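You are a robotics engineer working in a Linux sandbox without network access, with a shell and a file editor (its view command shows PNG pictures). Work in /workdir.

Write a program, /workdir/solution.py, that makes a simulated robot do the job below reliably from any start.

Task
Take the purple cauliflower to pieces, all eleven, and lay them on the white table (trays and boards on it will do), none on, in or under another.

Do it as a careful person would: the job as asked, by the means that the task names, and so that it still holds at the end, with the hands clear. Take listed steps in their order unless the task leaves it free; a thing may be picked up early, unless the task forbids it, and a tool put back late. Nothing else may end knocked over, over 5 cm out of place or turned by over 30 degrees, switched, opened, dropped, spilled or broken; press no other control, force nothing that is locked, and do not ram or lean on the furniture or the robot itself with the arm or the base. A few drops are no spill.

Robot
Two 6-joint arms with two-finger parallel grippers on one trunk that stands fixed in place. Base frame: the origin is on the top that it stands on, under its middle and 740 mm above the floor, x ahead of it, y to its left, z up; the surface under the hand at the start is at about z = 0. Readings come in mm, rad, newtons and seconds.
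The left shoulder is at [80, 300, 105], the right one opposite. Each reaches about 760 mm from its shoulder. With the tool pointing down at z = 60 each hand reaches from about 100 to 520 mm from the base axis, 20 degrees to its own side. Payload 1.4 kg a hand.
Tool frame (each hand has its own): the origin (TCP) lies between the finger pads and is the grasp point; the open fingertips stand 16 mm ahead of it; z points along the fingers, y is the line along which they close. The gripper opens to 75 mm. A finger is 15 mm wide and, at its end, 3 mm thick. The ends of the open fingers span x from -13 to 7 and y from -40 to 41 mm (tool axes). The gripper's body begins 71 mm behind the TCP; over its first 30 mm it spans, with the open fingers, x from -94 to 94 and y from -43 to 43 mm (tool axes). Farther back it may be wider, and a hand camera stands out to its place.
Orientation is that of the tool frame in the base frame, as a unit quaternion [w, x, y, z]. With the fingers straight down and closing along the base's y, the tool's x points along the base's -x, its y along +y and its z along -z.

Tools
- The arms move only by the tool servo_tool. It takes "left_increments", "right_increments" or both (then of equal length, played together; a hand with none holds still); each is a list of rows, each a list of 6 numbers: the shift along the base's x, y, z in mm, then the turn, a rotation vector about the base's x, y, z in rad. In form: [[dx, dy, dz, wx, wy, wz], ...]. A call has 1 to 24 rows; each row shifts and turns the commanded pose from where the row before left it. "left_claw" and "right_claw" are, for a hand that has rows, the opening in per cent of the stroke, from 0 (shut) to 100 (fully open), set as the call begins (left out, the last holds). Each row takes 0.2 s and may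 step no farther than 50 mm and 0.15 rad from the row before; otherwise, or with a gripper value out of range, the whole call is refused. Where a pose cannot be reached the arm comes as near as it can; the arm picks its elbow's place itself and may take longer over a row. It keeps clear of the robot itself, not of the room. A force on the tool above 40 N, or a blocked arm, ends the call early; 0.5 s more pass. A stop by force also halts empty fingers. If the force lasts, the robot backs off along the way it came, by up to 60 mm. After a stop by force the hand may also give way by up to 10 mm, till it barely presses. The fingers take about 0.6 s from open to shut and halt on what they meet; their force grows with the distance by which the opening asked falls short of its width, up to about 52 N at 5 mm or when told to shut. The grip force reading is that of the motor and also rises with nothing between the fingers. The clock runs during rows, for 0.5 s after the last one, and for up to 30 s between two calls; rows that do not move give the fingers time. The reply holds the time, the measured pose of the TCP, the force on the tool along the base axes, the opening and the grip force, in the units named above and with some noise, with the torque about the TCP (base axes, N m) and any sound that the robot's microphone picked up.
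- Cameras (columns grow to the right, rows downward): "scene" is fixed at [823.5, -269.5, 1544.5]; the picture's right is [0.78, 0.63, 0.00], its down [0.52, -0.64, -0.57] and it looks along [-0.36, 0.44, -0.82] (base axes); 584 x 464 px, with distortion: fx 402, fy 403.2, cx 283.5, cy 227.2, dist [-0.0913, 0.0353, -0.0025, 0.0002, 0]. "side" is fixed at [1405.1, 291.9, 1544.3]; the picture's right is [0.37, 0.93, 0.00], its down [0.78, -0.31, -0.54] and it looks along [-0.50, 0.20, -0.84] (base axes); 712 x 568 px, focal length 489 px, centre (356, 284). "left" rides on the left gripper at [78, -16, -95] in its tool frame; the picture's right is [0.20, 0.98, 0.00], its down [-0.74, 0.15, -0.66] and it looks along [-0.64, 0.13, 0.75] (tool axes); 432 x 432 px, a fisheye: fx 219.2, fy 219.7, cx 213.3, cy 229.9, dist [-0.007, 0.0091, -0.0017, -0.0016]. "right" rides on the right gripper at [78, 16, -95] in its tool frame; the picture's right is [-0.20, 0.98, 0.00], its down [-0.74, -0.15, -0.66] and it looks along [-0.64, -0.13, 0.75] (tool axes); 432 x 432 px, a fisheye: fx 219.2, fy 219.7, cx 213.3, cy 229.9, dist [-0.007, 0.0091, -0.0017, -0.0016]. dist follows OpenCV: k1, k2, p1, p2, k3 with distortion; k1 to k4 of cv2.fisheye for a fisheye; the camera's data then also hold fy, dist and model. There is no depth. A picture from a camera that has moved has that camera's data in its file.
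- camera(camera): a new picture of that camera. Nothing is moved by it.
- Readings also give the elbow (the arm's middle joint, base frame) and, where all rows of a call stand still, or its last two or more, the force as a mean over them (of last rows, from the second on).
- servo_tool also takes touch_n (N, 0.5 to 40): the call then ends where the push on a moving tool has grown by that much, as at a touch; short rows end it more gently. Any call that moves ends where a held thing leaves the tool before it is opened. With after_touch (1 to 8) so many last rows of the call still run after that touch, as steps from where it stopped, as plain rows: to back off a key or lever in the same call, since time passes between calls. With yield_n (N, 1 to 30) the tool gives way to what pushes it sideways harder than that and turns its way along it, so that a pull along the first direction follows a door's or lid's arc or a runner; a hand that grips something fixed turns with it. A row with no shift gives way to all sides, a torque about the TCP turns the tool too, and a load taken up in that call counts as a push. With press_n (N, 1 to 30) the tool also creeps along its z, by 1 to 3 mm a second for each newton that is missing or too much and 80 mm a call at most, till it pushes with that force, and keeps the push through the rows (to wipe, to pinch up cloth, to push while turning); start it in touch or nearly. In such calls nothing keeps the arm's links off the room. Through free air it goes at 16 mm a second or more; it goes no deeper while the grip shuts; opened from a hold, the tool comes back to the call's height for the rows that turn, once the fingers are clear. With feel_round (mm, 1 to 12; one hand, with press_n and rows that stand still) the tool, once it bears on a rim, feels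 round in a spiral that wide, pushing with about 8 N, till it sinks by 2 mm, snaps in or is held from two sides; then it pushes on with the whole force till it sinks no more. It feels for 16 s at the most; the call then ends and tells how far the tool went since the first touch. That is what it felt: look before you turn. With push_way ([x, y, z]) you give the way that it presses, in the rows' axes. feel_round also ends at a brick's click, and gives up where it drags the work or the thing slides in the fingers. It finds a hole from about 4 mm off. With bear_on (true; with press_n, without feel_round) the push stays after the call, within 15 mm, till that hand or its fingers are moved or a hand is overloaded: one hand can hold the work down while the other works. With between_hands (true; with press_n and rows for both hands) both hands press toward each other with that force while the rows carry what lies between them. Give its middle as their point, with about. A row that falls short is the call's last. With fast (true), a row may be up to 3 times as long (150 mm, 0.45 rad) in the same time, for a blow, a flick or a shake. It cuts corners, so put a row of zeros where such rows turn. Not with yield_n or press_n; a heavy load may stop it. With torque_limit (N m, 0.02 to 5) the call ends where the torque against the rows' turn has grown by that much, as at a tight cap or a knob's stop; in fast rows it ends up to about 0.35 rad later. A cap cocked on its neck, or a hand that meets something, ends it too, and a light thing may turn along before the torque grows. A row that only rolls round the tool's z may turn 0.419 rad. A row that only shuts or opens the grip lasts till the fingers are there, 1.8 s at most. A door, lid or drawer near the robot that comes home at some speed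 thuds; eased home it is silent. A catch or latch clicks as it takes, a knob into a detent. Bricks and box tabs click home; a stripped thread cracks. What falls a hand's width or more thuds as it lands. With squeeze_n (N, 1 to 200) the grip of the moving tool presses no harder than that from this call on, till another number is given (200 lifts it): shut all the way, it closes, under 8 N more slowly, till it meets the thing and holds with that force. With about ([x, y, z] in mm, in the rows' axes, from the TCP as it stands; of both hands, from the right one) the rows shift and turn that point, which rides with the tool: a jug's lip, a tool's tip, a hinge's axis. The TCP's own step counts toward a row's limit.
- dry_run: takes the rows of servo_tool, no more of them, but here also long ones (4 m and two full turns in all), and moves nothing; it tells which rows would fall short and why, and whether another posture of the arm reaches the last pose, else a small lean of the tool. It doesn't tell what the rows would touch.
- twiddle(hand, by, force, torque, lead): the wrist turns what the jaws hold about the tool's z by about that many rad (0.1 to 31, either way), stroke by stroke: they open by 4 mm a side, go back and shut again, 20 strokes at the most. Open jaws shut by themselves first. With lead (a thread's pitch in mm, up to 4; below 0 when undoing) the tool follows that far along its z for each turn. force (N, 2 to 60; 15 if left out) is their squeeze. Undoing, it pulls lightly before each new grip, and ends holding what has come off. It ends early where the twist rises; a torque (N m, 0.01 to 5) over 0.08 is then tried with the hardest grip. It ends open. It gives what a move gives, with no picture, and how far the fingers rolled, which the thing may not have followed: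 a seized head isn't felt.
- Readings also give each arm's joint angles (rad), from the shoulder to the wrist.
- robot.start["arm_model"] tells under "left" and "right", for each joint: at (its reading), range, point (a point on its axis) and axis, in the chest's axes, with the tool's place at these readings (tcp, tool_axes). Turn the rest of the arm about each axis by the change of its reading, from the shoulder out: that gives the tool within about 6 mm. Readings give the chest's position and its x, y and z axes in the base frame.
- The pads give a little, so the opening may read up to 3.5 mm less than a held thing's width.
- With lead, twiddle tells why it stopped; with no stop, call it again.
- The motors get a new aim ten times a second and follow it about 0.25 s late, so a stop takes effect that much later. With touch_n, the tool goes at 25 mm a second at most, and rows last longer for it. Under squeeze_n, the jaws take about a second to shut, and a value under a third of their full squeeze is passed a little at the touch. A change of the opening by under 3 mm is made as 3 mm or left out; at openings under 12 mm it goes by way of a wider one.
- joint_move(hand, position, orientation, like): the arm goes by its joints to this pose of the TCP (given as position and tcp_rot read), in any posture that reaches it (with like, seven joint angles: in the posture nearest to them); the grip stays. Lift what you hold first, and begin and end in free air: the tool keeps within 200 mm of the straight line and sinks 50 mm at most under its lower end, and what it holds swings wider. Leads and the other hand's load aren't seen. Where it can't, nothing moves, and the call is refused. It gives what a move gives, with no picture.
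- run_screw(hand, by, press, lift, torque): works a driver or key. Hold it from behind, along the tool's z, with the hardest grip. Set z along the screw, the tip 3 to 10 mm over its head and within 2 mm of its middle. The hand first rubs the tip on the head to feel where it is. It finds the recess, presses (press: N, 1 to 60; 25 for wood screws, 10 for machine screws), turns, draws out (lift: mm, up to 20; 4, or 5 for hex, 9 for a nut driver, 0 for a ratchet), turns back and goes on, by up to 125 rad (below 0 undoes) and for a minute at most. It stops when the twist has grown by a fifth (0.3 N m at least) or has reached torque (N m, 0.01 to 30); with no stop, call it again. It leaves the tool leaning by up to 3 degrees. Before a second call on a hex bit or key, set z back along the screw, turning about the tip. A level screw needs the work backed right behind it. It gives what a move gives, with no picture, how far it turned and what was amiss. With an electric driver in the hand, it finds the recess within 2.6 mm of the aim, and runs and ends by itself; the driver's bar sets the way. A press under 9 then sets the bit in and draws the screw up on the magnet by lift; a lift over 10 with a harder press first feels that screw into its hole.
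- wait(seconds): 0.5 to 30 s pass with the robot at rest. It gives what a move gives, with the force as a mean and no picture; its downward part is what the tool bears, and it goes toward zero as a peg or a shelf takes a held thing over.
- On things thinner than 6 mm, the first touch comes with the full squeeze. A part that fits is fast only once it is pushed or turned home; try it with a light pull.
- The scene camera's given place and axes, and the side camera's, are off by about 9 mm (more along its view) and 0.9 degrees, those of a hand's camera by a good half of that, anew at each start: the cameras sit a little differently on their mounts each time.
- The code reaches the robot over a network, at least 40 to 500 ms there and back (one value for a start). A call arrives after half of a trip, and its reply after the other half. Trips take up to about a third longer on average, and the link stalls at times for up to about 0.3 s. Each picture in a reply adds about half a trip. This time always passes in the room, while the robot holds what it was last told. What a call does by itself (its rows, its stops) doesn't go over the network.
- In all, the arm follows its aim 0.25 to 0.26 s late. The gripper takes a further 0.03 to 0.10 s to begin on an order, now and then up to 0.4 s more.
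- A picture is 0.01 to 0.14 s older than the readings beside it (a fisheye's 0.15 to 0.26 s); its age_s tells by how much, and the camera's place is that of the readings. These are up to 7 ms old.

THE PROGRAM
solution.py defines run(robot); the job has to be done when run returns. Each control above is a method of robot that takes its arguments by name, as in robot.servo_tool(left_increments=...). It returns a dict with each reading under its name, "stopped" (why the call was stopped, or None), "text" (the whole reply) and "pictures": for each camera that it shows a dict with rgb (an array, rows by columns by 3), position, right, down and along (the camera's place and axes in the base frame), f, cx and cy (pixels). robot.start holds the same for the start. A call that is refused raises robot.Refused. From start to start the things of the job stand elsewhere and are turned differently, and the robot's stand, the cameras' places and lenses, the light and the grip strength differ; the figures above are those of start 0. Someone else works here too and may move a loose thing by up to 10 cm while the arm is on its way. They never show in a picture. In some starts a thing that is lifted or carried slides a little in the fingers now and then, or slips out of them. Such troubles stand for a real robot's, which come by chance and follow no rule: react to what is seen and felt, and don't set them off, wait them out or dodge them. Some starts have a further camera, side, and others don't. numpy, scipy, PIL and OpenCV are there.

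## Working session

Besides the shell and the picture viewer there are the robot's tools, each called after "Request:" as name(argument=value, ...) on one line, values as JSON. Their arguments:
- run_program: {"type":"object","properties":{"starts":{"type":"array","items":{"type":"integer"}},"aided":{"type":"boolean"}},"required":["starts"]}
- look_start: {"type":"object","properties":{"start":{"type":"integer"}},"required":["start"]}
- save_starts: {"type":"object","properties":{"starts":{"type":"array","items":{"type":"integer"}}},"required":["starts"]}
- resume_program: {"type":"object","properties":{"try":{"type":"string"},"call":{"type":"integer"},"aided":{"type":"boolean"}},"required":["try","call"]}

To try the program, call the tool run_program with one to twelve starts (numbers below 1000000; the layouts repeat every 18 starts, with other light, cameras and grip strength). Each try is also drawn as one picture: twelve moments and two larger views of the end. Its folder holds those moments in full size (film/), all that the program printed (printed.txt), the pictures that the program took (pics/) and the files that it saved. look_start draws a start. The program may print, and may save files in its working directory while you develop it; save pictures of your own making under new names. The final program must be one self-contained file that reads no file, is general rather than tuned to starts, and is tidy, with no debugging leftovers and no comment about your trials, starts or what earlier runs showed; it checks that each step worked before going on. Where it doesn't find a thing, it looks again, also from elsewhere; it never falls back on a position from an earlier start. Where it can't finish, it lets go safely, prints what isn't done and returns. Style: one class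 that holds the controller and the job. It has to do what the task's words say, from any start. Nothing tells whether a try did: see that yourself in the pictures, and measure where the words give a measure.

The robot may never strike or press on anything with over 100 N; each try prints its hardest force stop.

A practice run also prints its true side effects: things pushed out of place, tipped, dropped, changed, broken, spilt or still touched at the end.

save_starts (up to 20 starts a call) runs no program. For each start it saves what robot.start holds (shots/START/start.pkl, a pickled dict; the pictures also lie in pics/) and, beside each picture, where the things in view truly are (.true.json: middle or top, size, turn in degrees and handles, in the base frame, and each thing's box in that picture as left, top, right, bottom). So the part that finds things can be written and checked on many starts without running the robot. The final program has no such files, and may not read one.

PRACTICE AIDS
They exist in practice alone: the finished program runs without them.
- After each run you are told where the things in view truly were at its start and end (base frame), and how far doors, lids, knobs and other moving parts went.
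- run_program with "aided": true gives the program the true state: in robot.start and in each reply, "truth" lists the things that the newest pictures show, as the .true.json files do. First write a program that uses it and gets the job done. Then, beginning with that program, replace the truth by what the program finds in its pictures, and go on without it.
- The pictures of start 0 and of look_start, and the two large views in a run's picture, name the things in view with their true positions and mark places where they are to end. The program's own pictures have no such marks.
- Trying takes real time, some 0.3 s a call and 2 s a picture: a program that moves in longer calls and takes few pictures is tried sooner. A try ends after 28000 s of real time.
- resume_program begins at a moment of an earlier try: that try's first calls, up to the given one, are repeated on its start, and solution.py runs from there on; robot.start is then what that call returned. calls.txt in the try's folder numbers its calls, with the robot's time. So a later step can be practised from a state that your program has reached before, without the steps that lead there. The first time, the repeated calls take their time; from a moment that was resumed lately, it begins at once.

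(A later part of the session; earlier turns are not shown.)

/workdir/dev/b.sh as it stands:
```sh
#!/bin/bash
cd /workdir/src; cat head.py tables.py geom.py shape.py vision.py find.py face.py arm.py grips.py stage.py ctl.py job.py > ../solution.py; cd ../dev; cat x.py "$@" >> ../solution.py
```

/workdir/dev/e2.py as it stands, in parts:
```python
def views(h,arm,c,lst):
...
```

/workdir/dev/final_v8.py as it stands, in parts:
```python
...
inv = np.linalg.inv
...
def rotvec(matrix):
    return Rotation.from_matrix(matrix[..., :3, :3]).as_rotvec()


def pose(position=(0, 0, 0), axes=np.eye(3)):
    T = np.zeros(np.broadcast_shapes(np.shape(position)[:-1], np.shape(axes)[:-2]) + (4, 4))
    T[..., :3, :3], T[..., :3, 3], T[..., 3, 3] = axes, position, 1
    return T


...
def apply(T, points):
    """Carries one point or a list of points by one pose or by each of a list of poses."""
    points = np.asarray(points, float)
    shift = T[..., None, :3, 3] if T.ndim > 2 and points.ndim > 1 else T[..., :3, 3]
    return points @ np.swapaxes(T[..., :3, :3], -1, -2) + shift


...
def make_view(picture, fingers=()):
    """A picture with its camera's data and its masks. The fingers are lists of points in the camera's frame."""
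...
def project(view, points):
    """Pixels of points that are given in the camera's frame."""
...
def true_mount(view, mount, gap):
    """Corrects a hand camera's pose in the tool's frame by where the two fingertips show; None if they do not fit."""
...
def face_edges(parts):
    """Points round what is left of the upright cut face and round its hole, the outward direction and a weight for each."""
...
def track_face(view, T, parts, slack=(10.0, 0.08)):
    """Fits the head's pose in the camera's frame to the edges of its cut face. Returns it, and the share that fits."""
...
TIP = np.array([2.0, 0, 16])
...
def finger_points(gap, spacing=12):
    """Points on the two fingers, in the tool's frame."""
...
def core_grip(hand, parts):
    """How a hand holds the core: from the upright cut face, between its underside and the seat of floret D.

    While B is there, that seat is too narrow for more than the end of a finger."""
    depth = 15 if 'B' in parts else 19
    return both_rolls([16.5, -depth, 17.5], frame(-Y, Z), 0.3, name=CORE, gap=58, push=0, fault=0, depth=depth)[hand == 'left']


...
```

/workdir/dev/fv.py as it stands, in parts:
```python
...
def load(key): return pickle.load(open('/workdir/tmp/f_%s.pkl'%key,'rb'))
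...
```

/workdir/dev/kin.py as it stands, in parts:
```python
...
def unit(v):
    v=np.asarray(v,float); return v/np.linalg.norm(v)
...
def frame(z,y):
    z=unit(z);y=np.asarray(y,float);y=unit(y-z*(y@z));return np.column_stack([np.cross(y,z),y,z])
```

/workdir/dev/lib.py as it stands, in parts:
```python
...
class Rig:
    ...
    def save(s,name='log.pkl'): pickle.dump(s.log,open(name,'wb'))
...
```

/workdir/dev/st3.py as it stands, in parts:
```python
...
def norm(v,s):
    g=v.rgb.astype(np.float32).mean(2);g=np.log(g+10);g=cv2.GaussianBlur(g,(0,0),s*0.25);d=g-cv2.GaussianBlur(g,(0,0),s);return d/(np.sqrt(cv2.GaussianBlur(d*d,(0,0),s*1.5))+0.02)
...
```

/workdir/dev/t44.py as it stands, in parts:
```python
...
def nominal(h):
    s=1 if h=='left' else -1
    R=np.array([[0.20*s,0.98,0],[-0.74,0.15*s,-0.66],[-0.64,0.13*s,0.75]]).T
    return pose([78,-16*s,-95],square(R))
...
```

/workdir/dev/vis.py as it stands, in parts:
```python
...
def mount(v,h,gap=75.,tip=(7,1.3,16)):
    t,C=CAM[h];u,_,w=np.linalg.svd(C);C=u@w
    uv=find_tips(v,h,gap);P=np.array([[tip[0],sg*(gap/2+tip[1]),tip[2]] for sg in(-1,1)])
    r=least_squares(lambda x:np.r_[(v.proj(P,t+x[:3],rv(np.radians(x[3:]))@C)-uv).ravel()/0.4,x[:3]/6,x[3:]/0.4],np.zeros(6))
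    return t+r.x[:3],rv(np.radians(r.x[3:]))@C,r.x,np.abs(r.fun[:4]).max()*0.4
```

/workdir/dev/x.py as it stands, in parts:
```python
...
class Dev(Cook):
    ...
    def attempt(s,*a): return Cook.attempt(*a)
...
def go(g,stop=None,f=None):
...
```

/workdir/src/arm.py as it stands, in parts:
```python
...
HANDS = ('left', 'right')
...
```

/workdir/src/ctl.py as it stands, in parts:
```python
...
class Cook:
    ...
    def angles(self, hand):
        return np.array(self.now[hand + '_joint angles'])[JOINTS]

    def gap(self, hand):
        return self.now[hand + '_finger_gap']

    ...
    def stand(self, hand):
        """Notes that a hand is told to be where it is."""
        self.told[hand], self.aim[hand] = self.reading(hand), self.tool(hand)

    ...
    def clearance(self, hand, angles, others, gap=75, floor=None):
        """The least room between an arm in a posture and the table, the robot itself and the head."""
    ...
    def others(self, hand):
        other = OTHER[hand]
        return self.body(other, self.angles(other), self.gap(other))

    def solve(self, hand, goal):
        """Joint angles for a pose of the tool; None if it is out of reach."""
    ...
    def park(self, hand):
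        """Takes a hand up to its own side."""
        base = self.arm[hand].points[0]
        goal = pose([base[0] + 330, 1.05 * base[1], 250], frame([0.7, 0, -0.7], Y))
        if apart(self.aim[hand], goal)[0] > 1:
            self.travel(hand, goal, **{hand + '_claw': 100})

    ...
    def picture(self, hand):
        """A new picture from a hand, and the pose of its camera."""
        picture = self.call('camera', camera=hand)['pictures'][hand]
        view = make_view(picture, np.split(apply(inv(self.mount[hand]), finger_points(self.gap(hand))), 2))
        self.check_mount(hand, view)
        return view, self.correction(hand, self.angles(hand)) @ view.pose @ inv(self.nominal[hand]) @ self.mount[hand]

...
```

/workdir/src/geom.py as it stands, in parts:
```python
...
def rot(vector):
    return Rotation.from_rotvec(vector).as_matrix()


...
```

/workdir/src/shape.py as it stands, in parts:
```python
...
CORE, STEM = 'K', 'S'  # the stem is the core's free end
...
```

```bash
cd /workdir && cat src/find.py src/shape.py; ls shots/0 shots/0/pics 2>/dev/null
```

```text
def blobs(view, least):
    """The purple patches of a picture, the largest first, each as its pixels."""
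    count, labels, stats, _ = cv2.connectedComponentsWithStats(view.mask)
    order = [i for i in np.argsort(-stats[:, cv2.CC_STAT_AREA]) if i and stats[i, cv2.CC_STAT_AREA] >= least]
    return [np.argwhere(labels == i)[:, ::-1].astype(float) for i in order]


def at_height(view, camera, pixels, height):
    """Where the rays through pixels meet a level plane."""
    ways = rays(view, pixels) @ camera[:3, :3].T
    return camera[:3, 3] + ways * ((height - camera[2, 3]) / np.minimum(ways[..., 2:], -0.02))


def find_board(view, camera, near):
    """The pose of the top of the yellow board round a point, roughly; None if there is none."""
    grid = np.stack(np.meshgrid(np.arange(-240, 241, 3.0), np.arange(-240, 241, 3.0), [0]), -1)[:, :, 0] + [*near[:2], BOARD[2]]
    pixels = project(view, apply(inv(camera), grid))
    known = within(view, pixels) & (sample(view.dark + view.mask, pixels) < 0.5)
    vote = (np.clip((sample(view.yellow, pixels) - 0.22) * 10, -1, 1) * known).astype(np.float32)
    tried = []
    for turn in np.radians(np.arange(0, 180, 4)):
        inside = (np.abs((grid - grid[80, 80])[25:-25, 25:-25] @ rot(turn * Z)) < BOARD).all(-1)
        _, score, _, (u, v) = cv2.minMaxLoc(cv2.filter2D(vote, -1, inside.astype(np.float32) / inside.sum()))
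        tried.append((score, pose(grid[v, u], rot(turn * Z))))
    score, B = max(tried, key=lambda item: item[0])
    return B if score > 0.25 else None


def recognise(view, camera, blob, parts, rests, board):
    """Finds the head that makes a purple patch by trying it in each resting pose at every turn round the vertical."""
    real = np.zeros_like(view.grey)
    real[blob[:, 1].astype(int), blob[:, 0].astype(int)] = 1
    tried = []
    for rest in rests:
        for turn in np.radians(np.arange(0, 360, 15)):
            T = pose(axes=rot(turn * Z)) @ rest
            dome = apply(T, SHAPE.cells[np.isin(SHAPE.owner, list(parts))]).mean(0)
            T = pose(at_height(view, camera, blob.mean(0), dome[2]) - dome) @ T
            for again in (True, False):
                mask = render(view, inv(camera) @ T, parts)[0]
                if again and mask.any():
                    real_at, drawn_at = at_height(view, camera, [blob.mean(0), np.argwhere(mask).mean(0)[::-1]], dome[2])
                    T = pose(real_at - drawn_at) @ T
            tried.append(((mask * real).sum() / np.maximum(mask, real).sum(), T))
    best, B = (None, None, 0.0), None if board is None else inv(camera) @ board
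    for _, T in sorted(tried, key=lambda item: -item[0])[:8]:
        best = max(best, track(view, inv(camera) @ T, B, parts, (10, 0.1), (20, 10, 5, 3)), key=lambda fit: fit[2])
        if best[2] > 0.7:
            break
    return best


def aligned(view, T, parts):
    """A rough pose of the head in the camera's frame, moved so that it covers the purple patch that suits it best."""
    drawn = np.argwhere(render(view, T, parts)[0] > view.fingers)[:, ::-1]
    near = [blob for blob in blobs(view, len(drawn) / 3) if len(drawn) and norm(blob.mean(0) - drawn.mean(0)) < 130]
    if not near:
        return T
    middle = apply(T, np.mean([SHAPE.bodies[name].middle for name in parts], 0))
    was, now = rays(view, [drawn.mean(0), near[0].mean(0)])
    scale = np.clip(np.sqrt(len(drawn) / len(near[0])), 0.7, 1.4)
    return pose(scale * rot(np.cross(was, now)) @ middle - middle) @ T


def recount(view, starts, B, parts, loose, slack):
    """Like track, from some starts, for a head that may have other florets than was thought. Also returns its parts.

    Of the florets that it was thought to have, a number were heard to come loose."""
    middle, thought = np.array([15, -25, 25]), len(parts)
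    pixel = norm(apply(starts[0], middle)) / view.focal[0]
    near = np.max([render(view, T, FLORETS)[0] for T in starts], 0)
    near = (ndimage.maximum_filter(near, int(24 / pixel)) > 0) & (view.fingers == 0)

    def fit(parts):
        fits = []
        for start in starts:
            T, board, score = track(view, start, B, parts, slack)
            drawn = render(view, T, parts)[0]
            wrong = ndimage.binary_opening((drawn != view.mask) & near, iterations=round(1.3 / pixel)).sum() * pixel ** 2
            off = np.array([norm(apply(T, middle) - apply(start, middle)), apart(T, start)[1]]) / slack
            unheard = max(thought - len(parts) - loose, len(parts) - thought, 0)
            fits.append(SimpleNamespace(found=(T, board, score, parts), drawn=drawn, cost=wrong + 40 * off @ off + 200 * unheard - 200 * score))
        return min(fits, key=lambda fit: fit.cost)

    best = fit(parts)
    for _ in range(4):
        T, _, _, parts = best.found
        rivals = []
        for changed in (''.join(sorted(set(parts) ^ {name})) for name in FLORETS):
            differs = (render(view, T, changed)[0] != best.drawn) & near
            if (differs & (best.drawn != view.mask)).sum() > max(0.3 * differs.sum(), 60 / pixel ** 2):
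                rivals.append(fit(changed))
        rival = min(rivals, key=lambda fit: fit.cost, default=best)
        if rival.cost > best.cost - 60:
            break
        best = rival
    return best.found


def fingertip(view, apex, root):
    """The pixel of a dark fingertip's apex before a light ground, near where apex and root of the finger are expected."""
    along = unit(apex - root)
    across = np.array([-along[1], along[0]])
    ahead, aside = np.arange(-45, 30, 0.25), np.arange(-32, 32.1, 0.25)
    strip = sample(cv2.GaussianBlur(view.grey, (0, 0), 0.5), apex + ahead[:, None, None] * along + aside[:, None] * across)
    light, dark, base = np.percentile(strip[-120:], 60), np.percentile(strip[:80], 8), slice(0, 40)
    for _ in range(2):
        labels, count = ndimage.label(strip < (light + dark) / 2)
        sizes = np.bincount(labels[base].ravel(), minlength=count + 2)
        finger = labels == 1 + sizes[1:].argmax()
        top = np.flatnonzero(finger.any(1)).max(initial=0)
        if not 60 < top < len(ahead) - 24 or not finger[top - 60:top].any():
            return None
        column = np.nonzero(finger[top - 6:top + 1])[1].mean()
        light = np.median(strip[top + 8:top + 24, max(0, int(column) - 20):int(column) + 20])
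        dark, base = np.percentile(strip[top - 60:top][finger[top - 60:top]], 25), slice(top - 60, top - 20)
    return apex + ahead[top] * along + (aside[0] + 0.25 * column) * across


def true_mount(view, mount, gap):
    """Corrects a hand camera's pose in the tool's frame by where the two fingertips show; None if they do not fit."""
    tips = np.array([[7, side * (gap / 2 + 1.3), 16] for side in (-1, 1)])
    expected = [project(view, apply(inv(mount), points)) for points in (tips, tips * [1, 1.12, 1] - 30 * Z)]
    seen = [fingertip(view, apex, root) for apex, root in zip(*expected)]
    if seen[0] is None or seen[1] is None:
        return None

    def moved(x):
        return pose(mount[:3, 3] + x[:3], rot(np.radians(x[3:])) @ mount[:3, :3])

    def misses(x):
        return np.r_[(project(view, apply(inv(moved(x)), tips)) - seen).ravel() / 0.4, x[:3] / 6, x[3:] / 0.4]

    fit = least_squares(misses, np.zeros(6))
    return moved(fit.x) if np.abs(fit.fun).max() < 3 else None


# ---------------------------------------------------------------- the cauliflower's shape
# Its frame: x from the stem to the tip along the edge where the two cut faces meet, z up the upright cut face, and the
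# florets on the side of -y. Each floret is a cone from the heart, cut off at its root.

HEART = np.array([10.0, 0, 0])
ROOT = 35.5
CORNERS = dict(
    tip=(0, 45), AB=(31, 90), BD=(61.3, 90), DG=(95.2, 90), GI=(112.2, 90), Is=(142, 90),
    AC=(30.7, 0), CF=(63.4, 0), FH=(95.2, 0), HJ=(114.5, 0), Js=(142, 0), IJ=(141, 46.6),
    ABC=(37.5, 45), BCE=(55.5, 44.1), BDE=(65.2, 60.6), CEF=(64.9, 28.8), DEG=(85.9, 59.1), EFH=(84.5, 32.5),
    EGH=(95.1, 46.5), GHIJ=(111.6, 45.8))
OUTLINES = dict(
    A='tip AB ABC AC', B='AB BD BDE BCE ABC', C='AC CF CEF BCE ABC', D='BD DG DEG BDE', E='BCE BDE DEG EGH EFH CEF',
    F='CF FH EFH CEF', G='DG GI GHIJ EGH DEG', H='FH HJ GHIJ EGH EFH', I='GI Is IJ GHIJ', J='HJ Js IJ GHIJ')
FLORETS = ''.join(OUTLINES)
CORE, STEM = 'K', 'S'  # the stem is the core's free end
# What each part shows on the upright cut face, as corners x, z.
FACE = dict(
    K=[-47, 0, -45, 22, -33, 25, -22, 24, -14, 29, -4, 34, 6, 36, 20, 36.5, 28, 34, 41, 21, 45, 0],
    I=[-33, 25, -33, 45, -30, 63, -27, 67, -19, 67, -16, 60, -15, 52, -10, 44, -6, 38, -4, 34, -14, 29, -22, 24],
    G=[-4, 34, -4, 39, -8, 49, -16, 60, -19, 67, -14, 78, -4, 83, 1.5, 79, 1, 68, 1, 56, 4, 43, 6, 36],
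    D=[6, 36, 5, 43, 7, 58, 1, 68, 1.5, 79, 9, 83, 16, 88, 30, 82, 41, 80, 45, 72, 44.5, 62, 34, 55, 28, 38, 28, 34, 20, 36.5],
    B=[28, 34, 28, 38, 41, 51, 44.5, 62, 48, 68, 55, 70, 62, 66, 73, 49, 72, 40, 65, 34.5, 54, 34, 46, 29, 41, 21],
    A=[41, 21, 58, 25, 65, 34.5, 72, 37, 81, 32, 83, 14, 82, 7, 72, 2, 66, 4, 61, 0.5, 45, 0])
HOLE = [-22, 20, -19, 22.5, -14, 20, -8.5, 13, -15, 15.5]  # a dark pit in that face
BOARD = np.array([120.0, 100.0, 12.0])  # half its length, half its width, and its thickness


def direction(polar, round_x):
    a, b = np.radians(polar), np.radians(round_x)
    return np.stack([np.cos(a), -np.sin(a) * np.cos(b), np.sin(a) * np.sin(b)], -1)


SPHERE = direction(np.degrees(np.arccos(1 - np.arange(0.5, 150) / 75)), np.arange(0.5, 150) * 137.508)


def corner(name):
    return direction(*CORNERS[name])


def convex(points):
    """A convex body by its outermost points in evenly spread directions."""
    points = points[np.unique((points @ SPHERE.T).argmax(0))]
    return SimpleNamespace(points=points, planes=ConvexHull(points).equations, middle=points.mean(0))


def build_shape():
    radius = np.array([[int(row[i:i + 2]) for i in range(0, len(row), 2)] for row in RADIUS.split()], float)
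    shade = np.array([[-1 if c == '.' else int(c) for c in row] for row in SHADE.split()])
    rows, columns = np.indices((shade.shape[0] + 1, shade.shape[1] + 1))
    radius = ndimage.map_coordinates(radius, [rows / 2, columns / 2], order=3, mode='nearest')
    ways = direction(columns * 1.5, 90 - rows * 1.5)
    nodes = HEART + ways * radius[..., None]
    smooth = ways * ndimage.gaussian_filter(radius, 1.2)[..., None]
    normals = unit(np.cross(np.gradient(smooth, axis=1), np.gradient(smooth, axis=0)))
    normals *= np.sign((normals * ways).sum(-1, keepdims=True))
    index = rows * rows.shape[1] + columns
    quads = np.stack([index[:-1, :-1], index[:-1, 1:], index[1:, 1:], index[1:, :-1]], -1).reshape(-1, 4)
    nodes = nodes.reshape(-1, 3)
    cells, normals = nodes[quads].mean(1), unit(normals.reshape(-1, 3)[quads].mean(1))
    depth, axis, roots = [], {}, {}
    for name, outline in OUTLINES.items():
        ring = np.array([corner(c) for c in outline.split()])
        walls = unit(np.cross(ring, np.roll(ring, 1, 0)))
        depth.append((unit(cells - HEART) @ walls.T * np.sign(walls @ ring.mean(0))).min(1))
        axis[name] = unit(np.average(unit(cells - HEART), 0, (depth[-1] > 0) * norm(cells[:, 1:], axis=1)))
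        roots[name] = HEART + ring * (ROOT / (ring @ axis[name]))[:, None]
    owner = np.array(list(FLORETS))[np.argmax(depth, 0)]
    bodies = {name: convex(np.vstack([cells[(owner == name) & (np.max(depth, 0) > 0)], roots[name]]))
              for name in FLORETS}
    stem = np.vstack([-46 * X + 23 * direction(np.full(5, 90), np.linspace(0, 90, 5)), -46 * X])
    bodies[CORE] = convex(np.vstack([stem, *roots.values()]))
    purple = shade.ravel() >= 0
    return SimpleNamespace(nodes=nodes, quads=quads[purple], cells=cells[purple], normals=normals[purple],
                           shade=0.1 * shade.ravel()[purple], owner=owner[purple], axis=axis, bodies=bodies)


SHAPE = build_shape()


def distance_to(body, points):
    """How far points lie outside a convex body; below 0 inside."""
    return (points @ body.planes[:, :3].T + body.planes[:, 3]).max(-1)


def hidden_by(body, points, eye):
    """Which points have the body between them and the eye."""
    at_point = points @ body.planes[:, :3].T + body.planes[:, 3] + 1.0
    at_eye = body.planes[:, :3] @ eye + body.planes[:, 3] + 1.0
    share = at_point / (at_point - at_eye + 1e-9)
    enter = np.where(at_point > at_eye, share, 0).max(1)
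    leave = np.where(at_point > at_eye, 1, share).min(1)
    return enter < leave
shots/0:
pics
start.pkl

shots/0/pics:
000_left.json
000_left.png
000_left.true.json
000_right.json
000_right.png
000_right.true.json
000_scene.json
000_scene.png
000_scene.true.json
000_side.json
000_side.png
000_side.true.json
```

```bash
cd /workdir && cat > dev/t45.py <<'EOF'
import pickle,sys
exec(open('/workdir/dev/final_v8.py').read())
np.set_printoptions(suppress=True,precision=1,linewidth=200)
def reading(r,h):
    w,x,y,z=r[h+'_tcp_rot'];return pose(r[h+'_position'],Rotation.from_quat([x,y,z,w]).as_matrix())
parts='ABCEFGHIJK';ims=[]
for t in (276,282):
    P=pickle.load(open('/workdir/tmp/r142_%d.pkl'%t,'rb'));r=P['left']
    v=make_view(r['pictures']['left']);nom=inv(reading(r,'left'))@v.pose;gap=r['left_finger_gap']
    m=true_mount(v,nom,gap);print('mount',None if m is None else (m[:3,3]-nom[:3,3],np.degrees(rotvec(inv(nom)@m))))
    if m is None: m=pose([10,3,-3])@nom
    v=make_view(r['pictures']['left'],np.split(apply(inv(m),finger_points(gap)),2))
    g=core_grip('left',parts);H=inv(pose(-24*g.way)@g.pose)
    for slack in ((4,.04),(14,.1)):
        T,sc=track_face(v,inv(m)@H,parts,slack);tool=inv(m@T)
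        print(t,'%.2f'%sc,[apply(tool,TIP+k*Y*(gap/2+1.5)) for k in(-1,1)],np.degrees(rotvec(inv(g.pose)@tool)))
    im=v.soft.clip(0,255).astype(np.uint8)[...,::-1];im=cv2.resize(im[80:320,90:330],None,fx=3,fy=3,interpolation=cv2.INTER_CUBIC)
    for q in project(v,apply(T,face_edges(parts)[0])): cv2.circle(im,tuple(((q-[90,80]+.5)*3).astype(int).tolist()),1,(0,0,255),-1)
    for q in project(v,apply(inv(m),np.array([[7,s*(gap/2+1.3),16] for s in(-1,1)]))): cv2.circle(im,tuple(((q-[90,80]+.5)*3).astype(int).tolist()),2,(0,255,0),-1)
    for q in project(v,apply(inv(pose([10,3,-3])@nom),np.array([[7,s*(gap/2+1.3),16] for s in(-1,1)]))): cv2.circle(im,tuple(((q-[90,80]+.5)*3).astype(int).tolist()),2,(255,0,0),-1)
    ims.append(im)
cv2.imwrite('/workdir/tmp/o.png',np.hstack(ims))
EOF
python3 dev/t45.py
```

```text
Traceback (most recent call last):
  File "/workdir/dev/t45.py", line 9, in <module>
    v=make_view(r['pictures']['left']);nom=inv(reading(r,'left'))@v.pose;gap=r['left_finger_gap']
                                               ~~~~~~~^^^^^^^^^^
  File "/workdir/dev/t45.py", line 5, in reading
    w,x,y,z=r[h+'_tcp_rot'];return pose(r[h+'_position'],Rotation.from_quat([x,y,z,w]).as_matrix())
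            ~^^^^^^^^^^^^^^
KeyError: 'left_tcp_rot'
```

View /workdir/tmp/o.png

```text
The path /workdir/tmp/o.png does not exist. Please provide a valid path.
```

```bash
cd /workdir && python3 - <<'EOF'
s=open('dev/t45.py').read()
s=s.replace("for t in (276,282):","for t,run in ((276,162),(282,163)):\n    st=eval(open('/workdir/runs/%d_start142/printed.txt'%run).readline())")
s=s.replace("r=P['left']","r={**st,**P['left']}")
open('dev/t45.py','w').write(s)
EOF
python3 dev/t45.py
```

```text
mount None
276 0.71 [array([16.2,  7.4, 45.8]), array([ 15.5,   8.5, -15.8])] [-1.2 -0.2 -0.4]
276 0.71 [array([16.2,  7.4, 45.9]), array([ 15.4,   8.7, -15.8])] [-1.4 -0.2 -0.3]
mount None
282 0.74 [array([13.9,  6.4, 42.8]), array([ 12.8,   6.4, -18.9])] [-0.3  0.7 -1. ]
282 0.73 [array([14.3,  6.1, 42.7]), array([ 13.1,   6. , -19. ])] [-0.2  0.7 -1. ]
```

View /workdir/tmp/o.png

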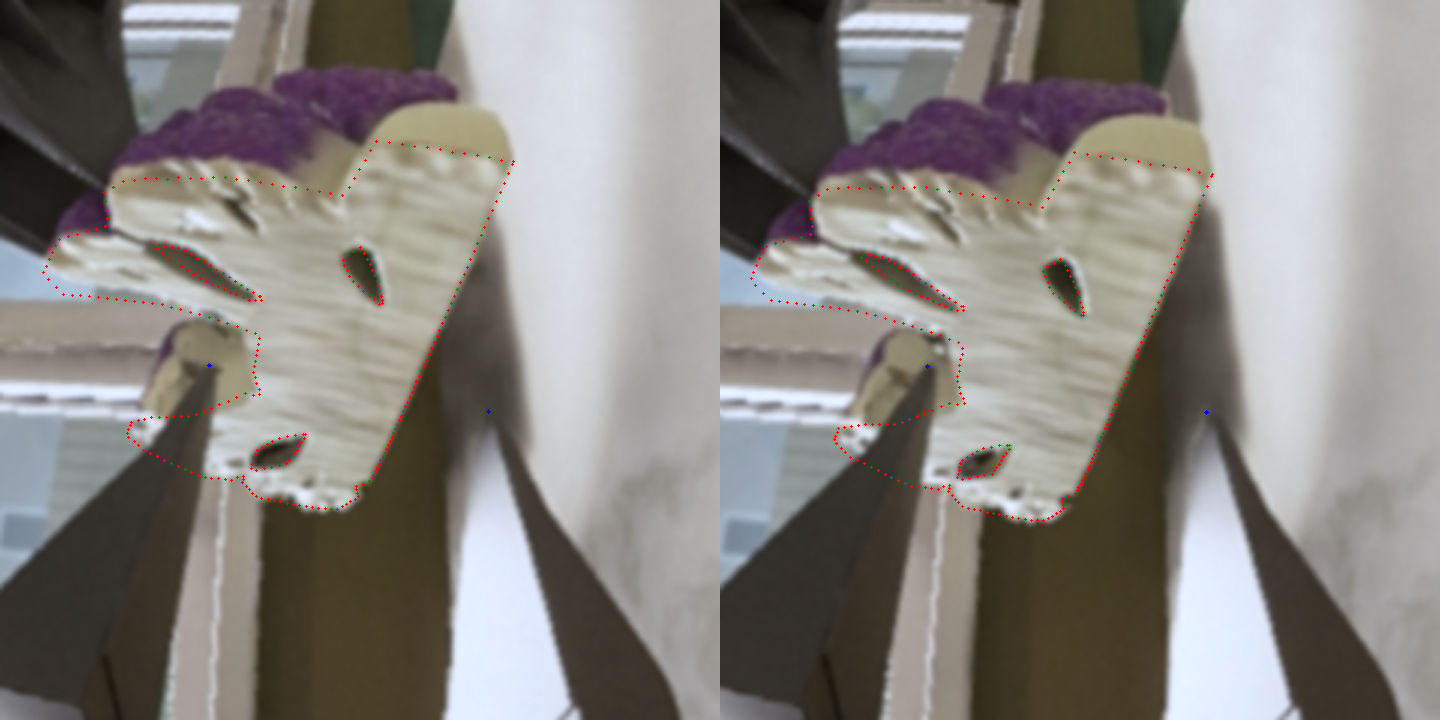

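```bash
cd /workdir && for r in 14[0-9] 15[0-8]; do :; done; ls runs | sed 's/_start.*//' | uniq -c | awk '$1>=6' | tail -12; for r in 153 158; do echo "== $r"; cat runs/${r}_start*/printed.txt | grep -o 'Trouble: [a-z ]*' | sort | uniq -c | sort -rn; done; sed -n 175,200p runs/158_start142/calls.txt | tr '\n' ';'; cat dev/f4.py
```

```text
     12 126
     12 133
     12 134
     12 136
     12 137
     12 147
     12 149
     12 150
     12 151
     12 153
     12 158
== 153
     14 Trouble: the floret does not come off
      6 Trouble: the floret slipped out of the fingers
      4 Trouble: the head swings in the fingers
      1 Trouble: the head is not as it was
      1 Trouble: a pose is out of reach
== 158
     11 Trouble: no place to look from
      9 Trouble: the head is not where it was
      5 Trouble: the floret slipped out of the fingers
      3 Trouble: the head is not to be found
      2 Trouble: the head is not as it was
      2 Trouble: the floret does not come off
      2 Trouble: the fingers met nothing
      1 Trouble: the arm was stopped on its way
      1 Trouble: no free way
175 432.8 s servo_tool;176 433.1 s camera;177 444.9 s servo_tool;178 450.3 s servo_tool;179 450.6 s camera;180 456.0 s servo_tool;181 459.2 s servo_tool;182 461.0 s servo_tool;183 466.3 s servo_tool;184 470.3 s servo_tool;185 470.6 s camera;186 473.6 s servo_tool;187 473.9 s camera;188 477.0 s servo_tool;189 481.2 s servo_tool;190 481.4 s camera;191 493.9 s servo_tool;192 494.2 s camera;193 497.2 s servo_tool;194 501.3 s servo_tool;195 501.6 s camera;196 505.8 s servo_tool;197 506.8 s camera;198 509.6 s servo_tool;199 509.9 s camera;200 521.6 s servo_tool;TAG='j'
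_pull=Dev.pull
def pull(s,h,name):
    s.balked=True;return _pull(s,h,name)
Dev.pull=pull
def run(robot):
    VERB[0]=1;g=Dev(robot,'d219_385');n=sum(g.failures.values());g.failures['H']=0
    go(g,lambda s:sum(s.failures.values())>n+4 or s.parts=='K')
```

```bash
cd /workdir && ls dev/st | grep e5476; cat > dev/f4.py <<'EOF'
TAG='j'
def fresh(robot,state,laid,parts):
    g=Dev(robot,state);g.carrier=g.held=None;g.head={};g.board={};g.load={h:np.empty((0,3)) for h in HANDS};g.laid=laid;g.parts=parts;g.loose=0
    g.failures=dict.fromkeys(g.failures,0)
    for h in HANDS: g.stand(h)
    return g
def run(robot):
    VERB[0]=2;g=fresh(robot,'e5476_102',[np.array([464,263.])],'ABCEFGHIJK');print([g.gap(h) for h in HANDS])
    go(g,lambda s:sum(s.failures.values())>2 or s.held==CORE)
EOF
bash dev/b.sh f4.py
```

```text
e5476_102.pkl
e5476_24.pkl
e5476_32.pkl
e5476_63.pkl
e5476_82.pkl
```

Request:
resume_program(try="158_start142", call=183, aided=true)

```text
start 142: the program ran to its end; ended at 683 s after 71 calls; force stops 0; side effects: none; picture: runs/164_start142/film.png
truly, at the start (base frame, mm): white table top [345.0, -31.0, 0.0], turned 90.0 degrees; purple cauliflower middle [199.0, 7.0, 31.0], turned 107.0 degrees; purple floret middle [185.0, 56.0, 55.0], turned 107.0 degrees; purple floret middle [192.0, 31.0, 71.0], turned 107.0 degrees; purple floret middle [214.0, 42.0, 56.0], turned 107.0 degrees; purple floret middle [229.0, 42.0, 32.0], turned 107.0 degrees; purple floret middle [206.0, 7.0, 67.0], turned 107.0 degrees; purple floret middle [232.0, 16.0, 38.0], turned 107.0 degrees; purple floret middle [207.0, -11.0, 55.0], turned 107.0 degrees; purple floret middle [225.0, -5.0, 35.0], turned 107.0 degrees; yellow parts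 board middle [210.0, 32.0, 6.0], turned -73.0 degrees
truly, at the end (base frame, mm): white table top [345.0, -31.0, 0.0], turned 90.0 degrees; purple cauliflower middle [449.0, -307.0, 58.0], turned 54.0 degrees; purple floret middle [485.0, -257.0, 57.0], turned 54.0 degrees; purple floret middle [494.0, -278.0, 41.0], turned 54.0 degrees; purple floret middle [468.0, -260.0, 35.0], turned 54.0 degrees; purple floret middle [464.0, 263.0, 14.0], turned -156.0 degrees; purple floret middle [470.0, -289.0, 23.0], turned 54.0 degrees; purple floret middle [445.0, -276.0, 25.0], turned 54.0 degrees; purple floret middle [468.0, -325.0, 32.0], turned 54.0 degrees; purple floret middle [437.0, -301.0, 27.0], turned 54.0 degrees; purple floret middle [451.0, -334.0, 43.0], turned 54.0 degrees; purple floret middle [429.0, -318.0, 39.0], turned 54.0 degrees; yellow parts board middle [210.0, 32.0, 6.0], turned -73.0 degrees
```

```bash
cd /workdir && cp dev/final_v8.py solution.py; r=$(ls runs | tail -1); grep -v '^$' runs/$r/printed.txt | cut -c1-1500; ls -t tmp/m_* | head -1
```

```text
key e5476r
[75.0, 74.9]
@102 t466 ABCEFGHIJK: new 528,-257 | id r 528,-257,30 False 0.41 | Trouble: no place to look from
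new 441,-303 | cal -3,1,-1,3,0,-1 3,0,-1,-3,1,0 mount 5:10,3,-3 3:2,-3,0 | id r 441,-303,30 True 0.53 462,-277,87 yaw58 up -0.15,0.79,-0.60 | 
@118 t507 ABCEFGHIJK: Sr f6.7 s1 c7 | see r 0.00 0,0,0 0° BAD | Trouble: the head is not where it was
@126 t538 ABCEFGHIJK: new 530,-258 | id r 530,-258,30 False 0.36 | Trouble: no place to look from
new 442,-304 | cal -3,1,-1,3,0,-1 3,0,-1,-3,1,0 mount 5:10,3,-3 3:2,-3,0 | id r 442,-304,30 True 0.51 461,-276,87 yaw57 up -0.17,0.79,-0.59 | 
@142 t580 ABCEFGHIJK: Sr f6.1 s1 c6 | see r 0.00 0,0,0 0° BAD | Trouble: the head is not where it was
@150 t610 ABCEFGHIJK: new 527,-255 | id r 527,-255,30 False 0.34 | Trouble: no place to look from
new 442,-304 | cal -3,1,-1,3,0,-1 3,0,-1,-3,1,0 mount 5:10,3,-3 3:2,-3,0 | id r 442,-304,30 True 0.53 474,-246,82 yaw-134 up -0.16,0.25,-0.95 | 
@166 t652 ABCEFGHIJK: Sl f6.1 s-1 c6 | see l 0.34 0,0,0 0° BAD | Trouble: the head is not where it was
@173 t683 ABCEFGHIJK: 
END @173 t683 cpu52 ABCEFGHIJK
tmp/m_e5476r.png
```

```bash
cd /workdir; cmp solution.py dev/final_v8.py && echo v8; ls runs/164_start142/pics | grep png | tr '\n' ' '
```

```text
v8
226_left.png 228_left.png 232_right.png 234_right.png 237_left.png 239_right.png 242_right.png 245_right.png 253_left.png 255_left.png 258_right.png 260_right.png 264_left.png 266_right.png 268_right.png 272_right.png 279_left.png 281_left.png 284_right.png 287_right.png 290_left.png 292_right.png 294_right.png 297_left.png 
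```

View /workdir/tmp/m_e5476r.png

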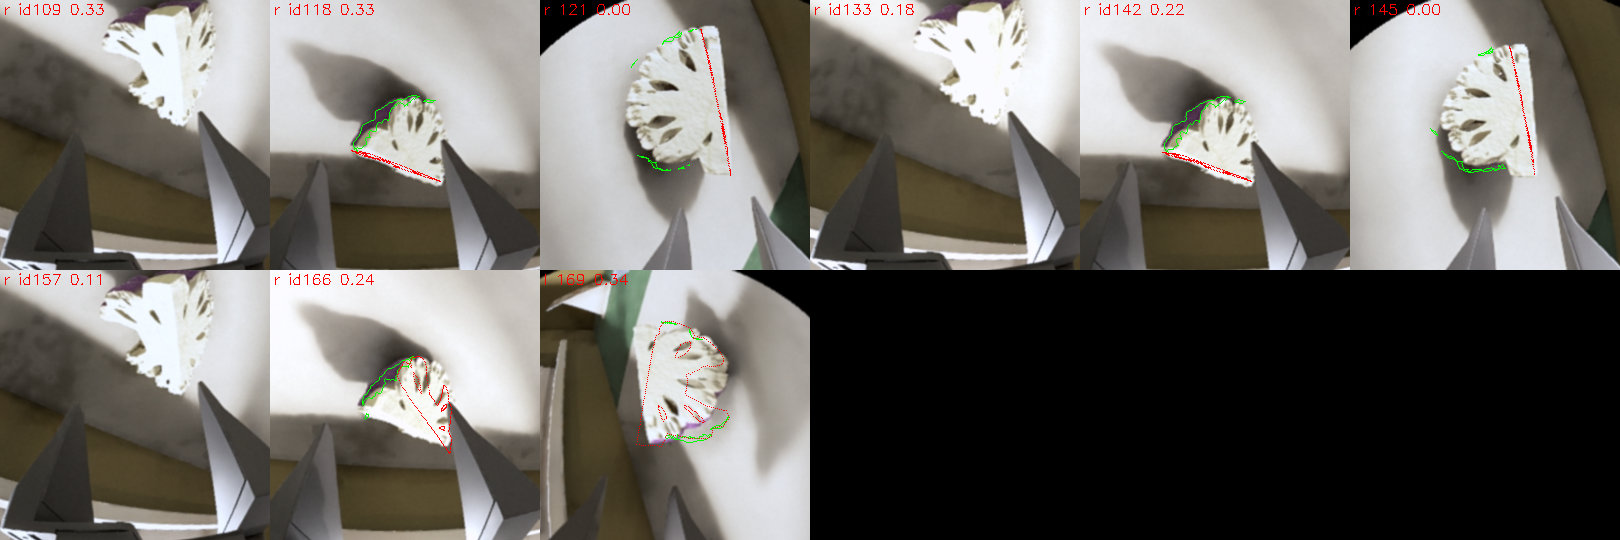

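```bash
cd /workdir && for r in 126 133 134 136 137 147 149 150 151 153 158; do for d in runs/${r}_start*; do e=$(grep -hE '^END|Not done|Not sure|CRASH' $d/printed.txt | tr '\n' ' ' | cut -c1-90); n=$(grep -o 'Trouble' $d/printed.txt | wc -l); th=$(grep -o 'thud' $d/printed.txt | wc -l); id=$(grep -o ' id [lr] [^|]*True[^|]*' $d/printed.txt | grep -o 'up .*' | tail -n +2 | tr '\n' ';'); if [ $n -gt 4 ] || [ -n "$id" ] || echo "$e" | grep -qE 'Not|CRASH'; then echo "$d T$n thud$th $e $id"; fi; done; done
```

```text
runs/126_start18 T6 thud0 END @335 t596 cpu45 ACEFHK  
runs/126_start19 T9 thud0 END @263 t438 cpu44 ACEFHIJK  
runs/126_start20 T7 thud0 END @179 t423 cpu65 BCEFGHIJK  up 0.00,0.01,1.00 ;up 0.12,0.06,0.99 ;up 0.15,0.04,0.99 ;up 0.12,0.03,0.99 ;up 0.12,0.03,0.99 ;up 0.08,0.07,0.99 ;
runs/126_start21 T8 thud0 END @249 t461 cpu49 ACEFHIJK  up 0.00,0.01,1.00 ;up -0.02,-0.02,1.00 ;
runs/126_start22 T8 thud0 END @457 t901 cpu74 ACEFK  up -0.01,0.01,1.00 ;up -0.01,-0.02,1.00 ;up -0.01,-0.03,1.00 ;
runs/126_start23 T7 thud0 END @103 t195 cpu19 ABCEFGHIJK  
runs/126_start24 T8 thud0 END @168 t388 cpu52 ABCEFHIJK  
runs/126_start26 T7 thud2 END @573 t976 cpu79 ACK  up 0.00,0.01,1.00 ;up 0.01,-0.78,0.63 ;
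runs/126_start27 T7 thud1 END @370 t720 cpu63 ACEFK  up -0.01,0.01,1.00 ;up -0.00,-0.02,1.00 ;
runs/126_start28 T8 thud0 END @461 t962 cpu62 ACK  
runs/126_start29 T8 thud0 END @164 t360 cpu62 ABCEFGHIJK  
runs/133_start30 T5 thud1 END @630 t1095 cpu73 K  
runs/133_start31 T8 thud3 END @491 t869 cpu66 AK  up -0.01,-0.00,1.00 ;
runs/133_start32 T7 thud1 END @498 t1079 cpu59 K  up -0.00,0.00,1.00 ;
runs/133_start33 T4 thud0 END @512 t1032 cpu63 K  up -0.01,-0.01,1.00 ;up -0.01,0.00,1.00 ;
runs/133_start34 T8 thud0 Not done: 9 florets are still on the core. END @181 t462 cpu92 ABCEFGHIJK  up -0.01,-0.01,1.00 ;up 0.00,-0.01,1.00 ;up 0.05,0.01,1.00 ;up -0.09,-0.05,0.99 ;up -0.09,-0.05,0.99 ;up -0.08,-0.04,1.00 ;up -0.07,-0.05,1.00 ;
runs/133_start35 T8 thud2 END @377 t788 cpu68 ACEFK  up -0.01,-0.00,1.00 ;up -0.00,-0.00,1.00 ;up -0.01,0.02,1.00 ;up 0.00,0.01,1.00 ;up -0.01,0.02,1.00 ;up 0.00,0.02,1.00 ;
runs/133_start36 T6 thud0 END @284 t525 cpu60 ABCEFGHIJK  up 0.01,-0.01,1.00 ;up 0.01,-0.00,1.00 ;up -0.00,0.04,1.00 ;
runs/133_start37 T8 thud4 END @442 t976 cpu62 AK  up -0.01,-0.01,1.00 ;up 0.00,-0.01,1.00 ;
runs/133_start38 T7 thud0 END @234 t447 cpu53 ABCEFGHIJK  up 0.00,0.00,1.00 ;up 0.00,0.00,1.00 ;up 0.00,0.00,1.00 ;up 0.00,0.00,1.00 ;up -0.02,-0.03,1.00 ;up -0.00,-0.02,1.00 ;
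runs/133_start39 T8 thud0 END @174 t364 cpu70 ABCEFGHIJK  up -0.01,-0.01,1.00 ;up 0.01,-0.02,1.00 ;
runs/133_start40 T8 thud0 END @482 t893 cpu61 ACK  up -0.01,-0.01,1.00 ;
runs/133_start41 T7 thud1 END @392 t778 cpu50 ACEFK  
runs/134_start42 T8 thud2 END @426 t788 cpu65 ACEFHK  up -0.01,-0.02,1.00 ;
runs/134_start43 T8 thud2 END @399 t697 cpu54 ACEFHJK  
runs/134_start45 T8 thud2 END @333 t605 cpu44 ACEFJK  
runs/134_start46 T5 thud1 END @487 t853 cpu60 K  
runs/134_start47 T8 thud1 END @448 t881 cpu66 ACFK  
runs/134_start48 T8 thud1 END @484 t1029 cpu71 AK  
runs/134_start49 T6 thud0 END @543 t942 cpu73 K  
runs/134_start50 T8 thud1 END @421 t832 cpu66 ACFK  
runs/134_start51 T8 thud1 END @362 t720 cpu54 ACEFHJK  
runs/134_start52 T8 thud4 END @404 t834 cpu51 K  
runs/136_start55 T9 thud0 END @603 t1104 cpu94 FHJK  
runs/136_start56 T8 thud0 END @659 t1194 cpu95 FHJK  
runs/136_start57 T8 thud0 END @559 t1107 cpu102 FHJK  up -0.02,-0.02,1.00 ;
runs/136_start58 T8 thud0 END @681 t1227 cpu99 FHJK  
runs/136_start59 T5 thud2 END @654 t1171 cpu97 K  
runs/136_start60 T4 thud1 CRASH .py", line 3914, in _ureduce END @423 t794 cpu71 FHJK  
runs/136_start61 T8 thud0 END @548 t1186 cpu91 FHJK  
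runs/136_start62 T5 thud3 END @561 t1190 cpu114 K  
runs/136_start63 T8 thud1 END @647 t1196 cpu95 FHJK  
runs/136_start64 T7 thud1 END @805 t1518 cpu123 K  
runs/137_start66 T2 thud1 END @433 t801 cpu80 K  up -0.01,0.01,1.00 ;
runs/137_start67 T10 thud1 END @436 t833 cpu98 ACEFK  up 0.00,-0.00,1.00 ;up 0.00,-0.00,1.00 ;up -0.01,-0.01,1.00 ;
runs/137_start69 T8 thud1 END @306 t648 cpu82 ACEFHK  up 0.04,0.06,1.00 ;up 0.06,0.01,1.00 ;up 0.05,0.02,1.00 ;up 0.04,0.01,1.00 ;up 0.03,0.04,1.00 ;up 0.05,0.03,1.00 ;
runs/137_start70 T8 thud2 END @375 t775 cpu88 ACEFJK  
runs/137_start72 T6 thud1 END @365 t702 cpu80 ACEFHJK  up -0.01,0.02,1.00 ;
runs/147_start80 T7 thud1 END @349 t795 cpu81 ACEK  
runs/147_start84 T8 thud0 END @379 t848 cpu84 ACFK  
runs/147_start87 T5 thud1 END @653 t1381 cpu129 K  up -0.01,-1.00,0.02 ;
runs/147_start88 T1 thud0 END @413 t905 cpu72 K  up 0.00,0.00,1.00 ;
runs/147_start89 T1 thud0 END @407 t886 cpu69 K  up -0.01,0.01,1.00 ;
runs/149_start90 T7 thud1 END @529 t1229 cpu119 K  up -0.00,-0.00,1.00 ;up -0.00,-0.00,1.00 ;up 0.00,-0.01,1.00 ;up 0.01,-0.00,1.00 ;
runs/149_start92 T16 thud4 END @603 t1656 cpu455 EK  up 0.28,0.57,-0.77 ;up 0.03,-0.02,1.00 ;up 0.02,-0.02,1.00 ;up 0.03,-0.02,1.00 ;up 0.01,-0.05,1.00 ;up 0.04,-0.02,1.00 ;up 0.02,-0.00,1.00 ;up -0.11,0.03,0.99 ;
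runs/149_start97 T2 thud0 END @476 t947 cpu73 K  up -0.00,0.01,1.00 ;
runs/149_start98 T7 thud2 END @426 t908 cpu89 K  
runs/150_start102 T1 thud2 END @409 t819 cpu56 K  up -0.00,0.00,1.00 ;
runs/150_start106 T0 thud0 @376 t748 K: lay 403,263 | SURVEY | 6 | 6 | 3 | 8 | Not sure: only 9 of the 10 florets are 
runs/150_start108 T13 thud1 END @603 t1278 cpu117 ACFK  up -0.00,-0.01,1.00 ;up 0.01,-0.00,1.00 ;up -0.12,-0.00,0.99 ;
runs/150_start110 T3 thud0 END @456 t1109 cpu65 K  up 0.00,0.01,1.00 ;
runs/151_start114 T6 thud2 END @574 t1415 cpu160 K  up -0.02,-0.01,1.00 ;up -0.02,-0.02,1.00 ;up -0.02,-0.03,1.00 ;
runs/151_start124 T48 thud1 Not done: 6 florets are still on the core. END @485 t1418 cpu476 ACEFHJK  
runs/151_start126 T1 thud0 END @463 t1131 cpu106 K  up -0.00,-0.00,1.00 ;
runs/153_start128 T15 thud2 END @979 t2370 cpu201 K  
runs/158_start142 T26 thud0 Not done: 9 florets are still on the core.  
```

```bash
cd /workdir; python3 -c "
from PIL import Image
fs=['232_right','234_right','239_right','242_right','245_right','297_left']
W=Image.new('RGB',(432*3,432*2))
for i,f in enumerate(fs): W.paste(Image.open(f'runs/164_start142/pics/{f}.png').convert('RGB'),((i%3)*432,(i//3)*432))
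W.save('/workdir/tmp/o.png')
"; mkdir -p dev/dome && cp runs/164_start142/pics/* dev/dome/; cat src/geom.py
```

```text
# ---------------------------------------------------------------- geometry

X, Y, Z = np.eye(3)
inv = np.linalg.inv
norm = np.linalg.norm


def unit(v):
    v = np.asarray(v, float)
    return v / (norm(v, axis=-1, keepdims=True) + 1e-12)


def dot(a, b):
    return (a * b).sum(-1)


def rot(vector):
    return Rotation.from_rotvec(vector).as_matrix()


def rotvec(matrix):
    return Rotation.from_matrix(matrix[..., :3, :3]).as_rotvec()


def pose(position=(0, 0, 0), axes=np.eye(3)):
    T = np.zeros(np.broadcast_shapes(np.shape(position)[:-1], np.shape(axes)[:-2]) + (4, 4))
    T[..., :3, :3], T[..., :3, 3], T[..., 3, 3] = axes, position, 1
    return T


def frame(z, y):
    """Axes with the given z, and y as near to the given one as can be."""
    z = unit(z)
    y = unit(y - z * dot(y, z)[..., None])
    return np.stack([np.cross(y, z), y, z + 0 * y], -1)


def square(axes):
    u, _, v = np.linalg.svd(np.asarray(axes, float))
    return u @ v


def apply(T, points):
    """Carries one point or a list of points by one pose or by each of a list of poses."""
    points = np.asarray(points, float)
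    shift = T[..., None, :3, 3] if T.ndim > 2 and points.ndim > 1 else T[..., :3, 3]
    return points @ np.swapaxes(T[..., :3, :3], -1, -2) + shift


def about(point, turn):
    """The motion that turns round a point by a rotation vector."""
    R = rot(turn)
    return pose(point - R @ point, R)


def shifted(T, A, B):
    """A pose shifted and turned on the spot by as much as it takes from A to B."""
    return pose(T[:3, 3] + B[:3, 3] - A[:3, 3], square(B[:3, :3] @ A[:3, :3].T @ T[:3, :3]))


def between(A, B, share):
    turn = rotvec(B[:3, :3] @ A[:3, :3].T)
    return pose(A[:3, 3] + share * (B[:3, 3] - A[:3, 3]), rot(share * turn) @ A[:3, :3])


def apart(A, B):
    """Distance and angle between two poses."""
    return norm(A[:3, 3] - B[:3, 3]), norm(rotvec(B[:3, :3] @ A[:3, :3].T))


def back(T, distance):
    return T @ pose(-distance * Z)
```

View /workdir/tmp/o.png

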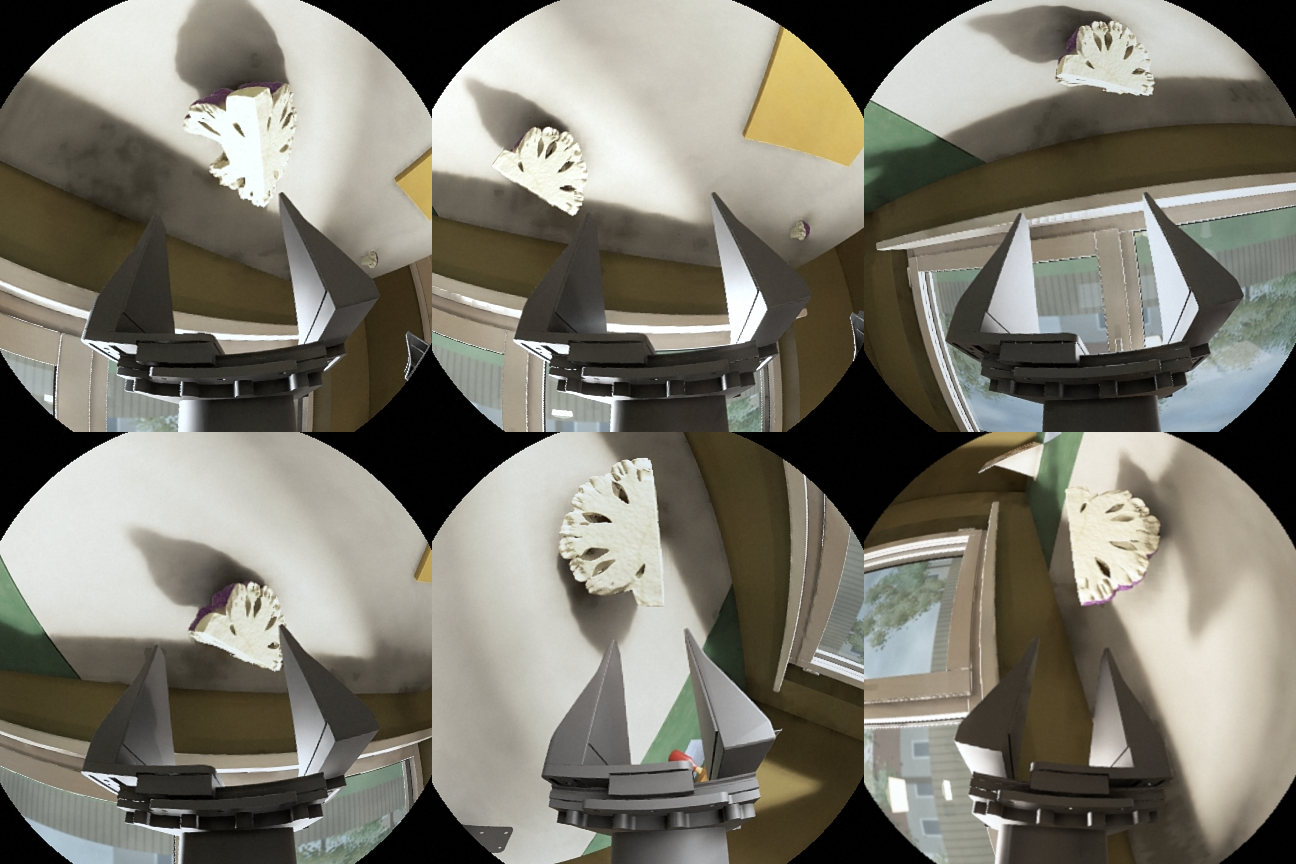

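```bash
cd /workdir && cat > dev/h.py <<'EOF'
def fresh(robot,state,laid,parts):
    g=Dev(robot,state);g.carrier=g.held=None;g.head={};g.board={};g.load={h:np.empty((0,3)) for h in HANDS};g.laid=laid;g.parts=parts;g.loose=0
    g.failures=dict.fromkeys(g.failures,0)
    for h in HANDS: g.stand(h)
    return g
def look_from(g,h,target,way,dist):
    best=[]
    for roll in np.arange(0,6.28,0.26):
        along=-unit(way);goal=pose(target-dist*along,frame(along,rot(roll*along)@unit(np.cross(along,[0.1,1,0.05])))@rot(-0.3*X))@inv(g.nominal[h])
        q=g.solve(h,goal)
        if q is not None: best.append((min(20,g.clearance(h,q,g.others(h)))-0.5*norm(q-g.angles(h)),goal))
    if not best or max(b[0] for b in best)<3: return False
    return g.attempt(g.travel,h,max(best,key=lambda b:b[0])[1])
EOF
cat > dev/f4.py <<'EOF'
TAG='j'
def run(robot):
    g=fresh(robot,'e5476_102',[np.array([464,263.])],'ABCEFGHIJK')
    R=[r for r in pickle.load(open('/workdir/dev/dome/f.pkl','rb'))][0]['old'];g.head=dict.fromkeys(HANDS,R);out=[]
    c=apply(R,[15,-15,15]);g.park('left')
    for way,d in (([0,1,-1],185),([0.3,1,-1],185),([-0.3,1,-1],185),([0,0.6,-1],185),([0,0.3,-1],185),([0.2,0.1,-1],185),([-0.2,0.1,-1],185),([0,1,-0.5],185),([0,1,-1],260),([0,0.3,-1],260)):
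        ok=look_from(g,'right',c,R[:3,:3]@way,d);print(way,ok)
        if ok:
            v,cam=g.picture('right');out.append(dict(pic=g.now['pictures']['right'],cam=cam,head=R,mount=g.mount['right']))
    pickle.dump(out,open('/workdir/dev/dome/views.pkl','wb'));print('\n'*2500)
EOF
cp tmp/f_e5476r.pkl dev/dome/f.pkl; bash dev/b.sh h.py f4.py
```

```text
(no output)
```

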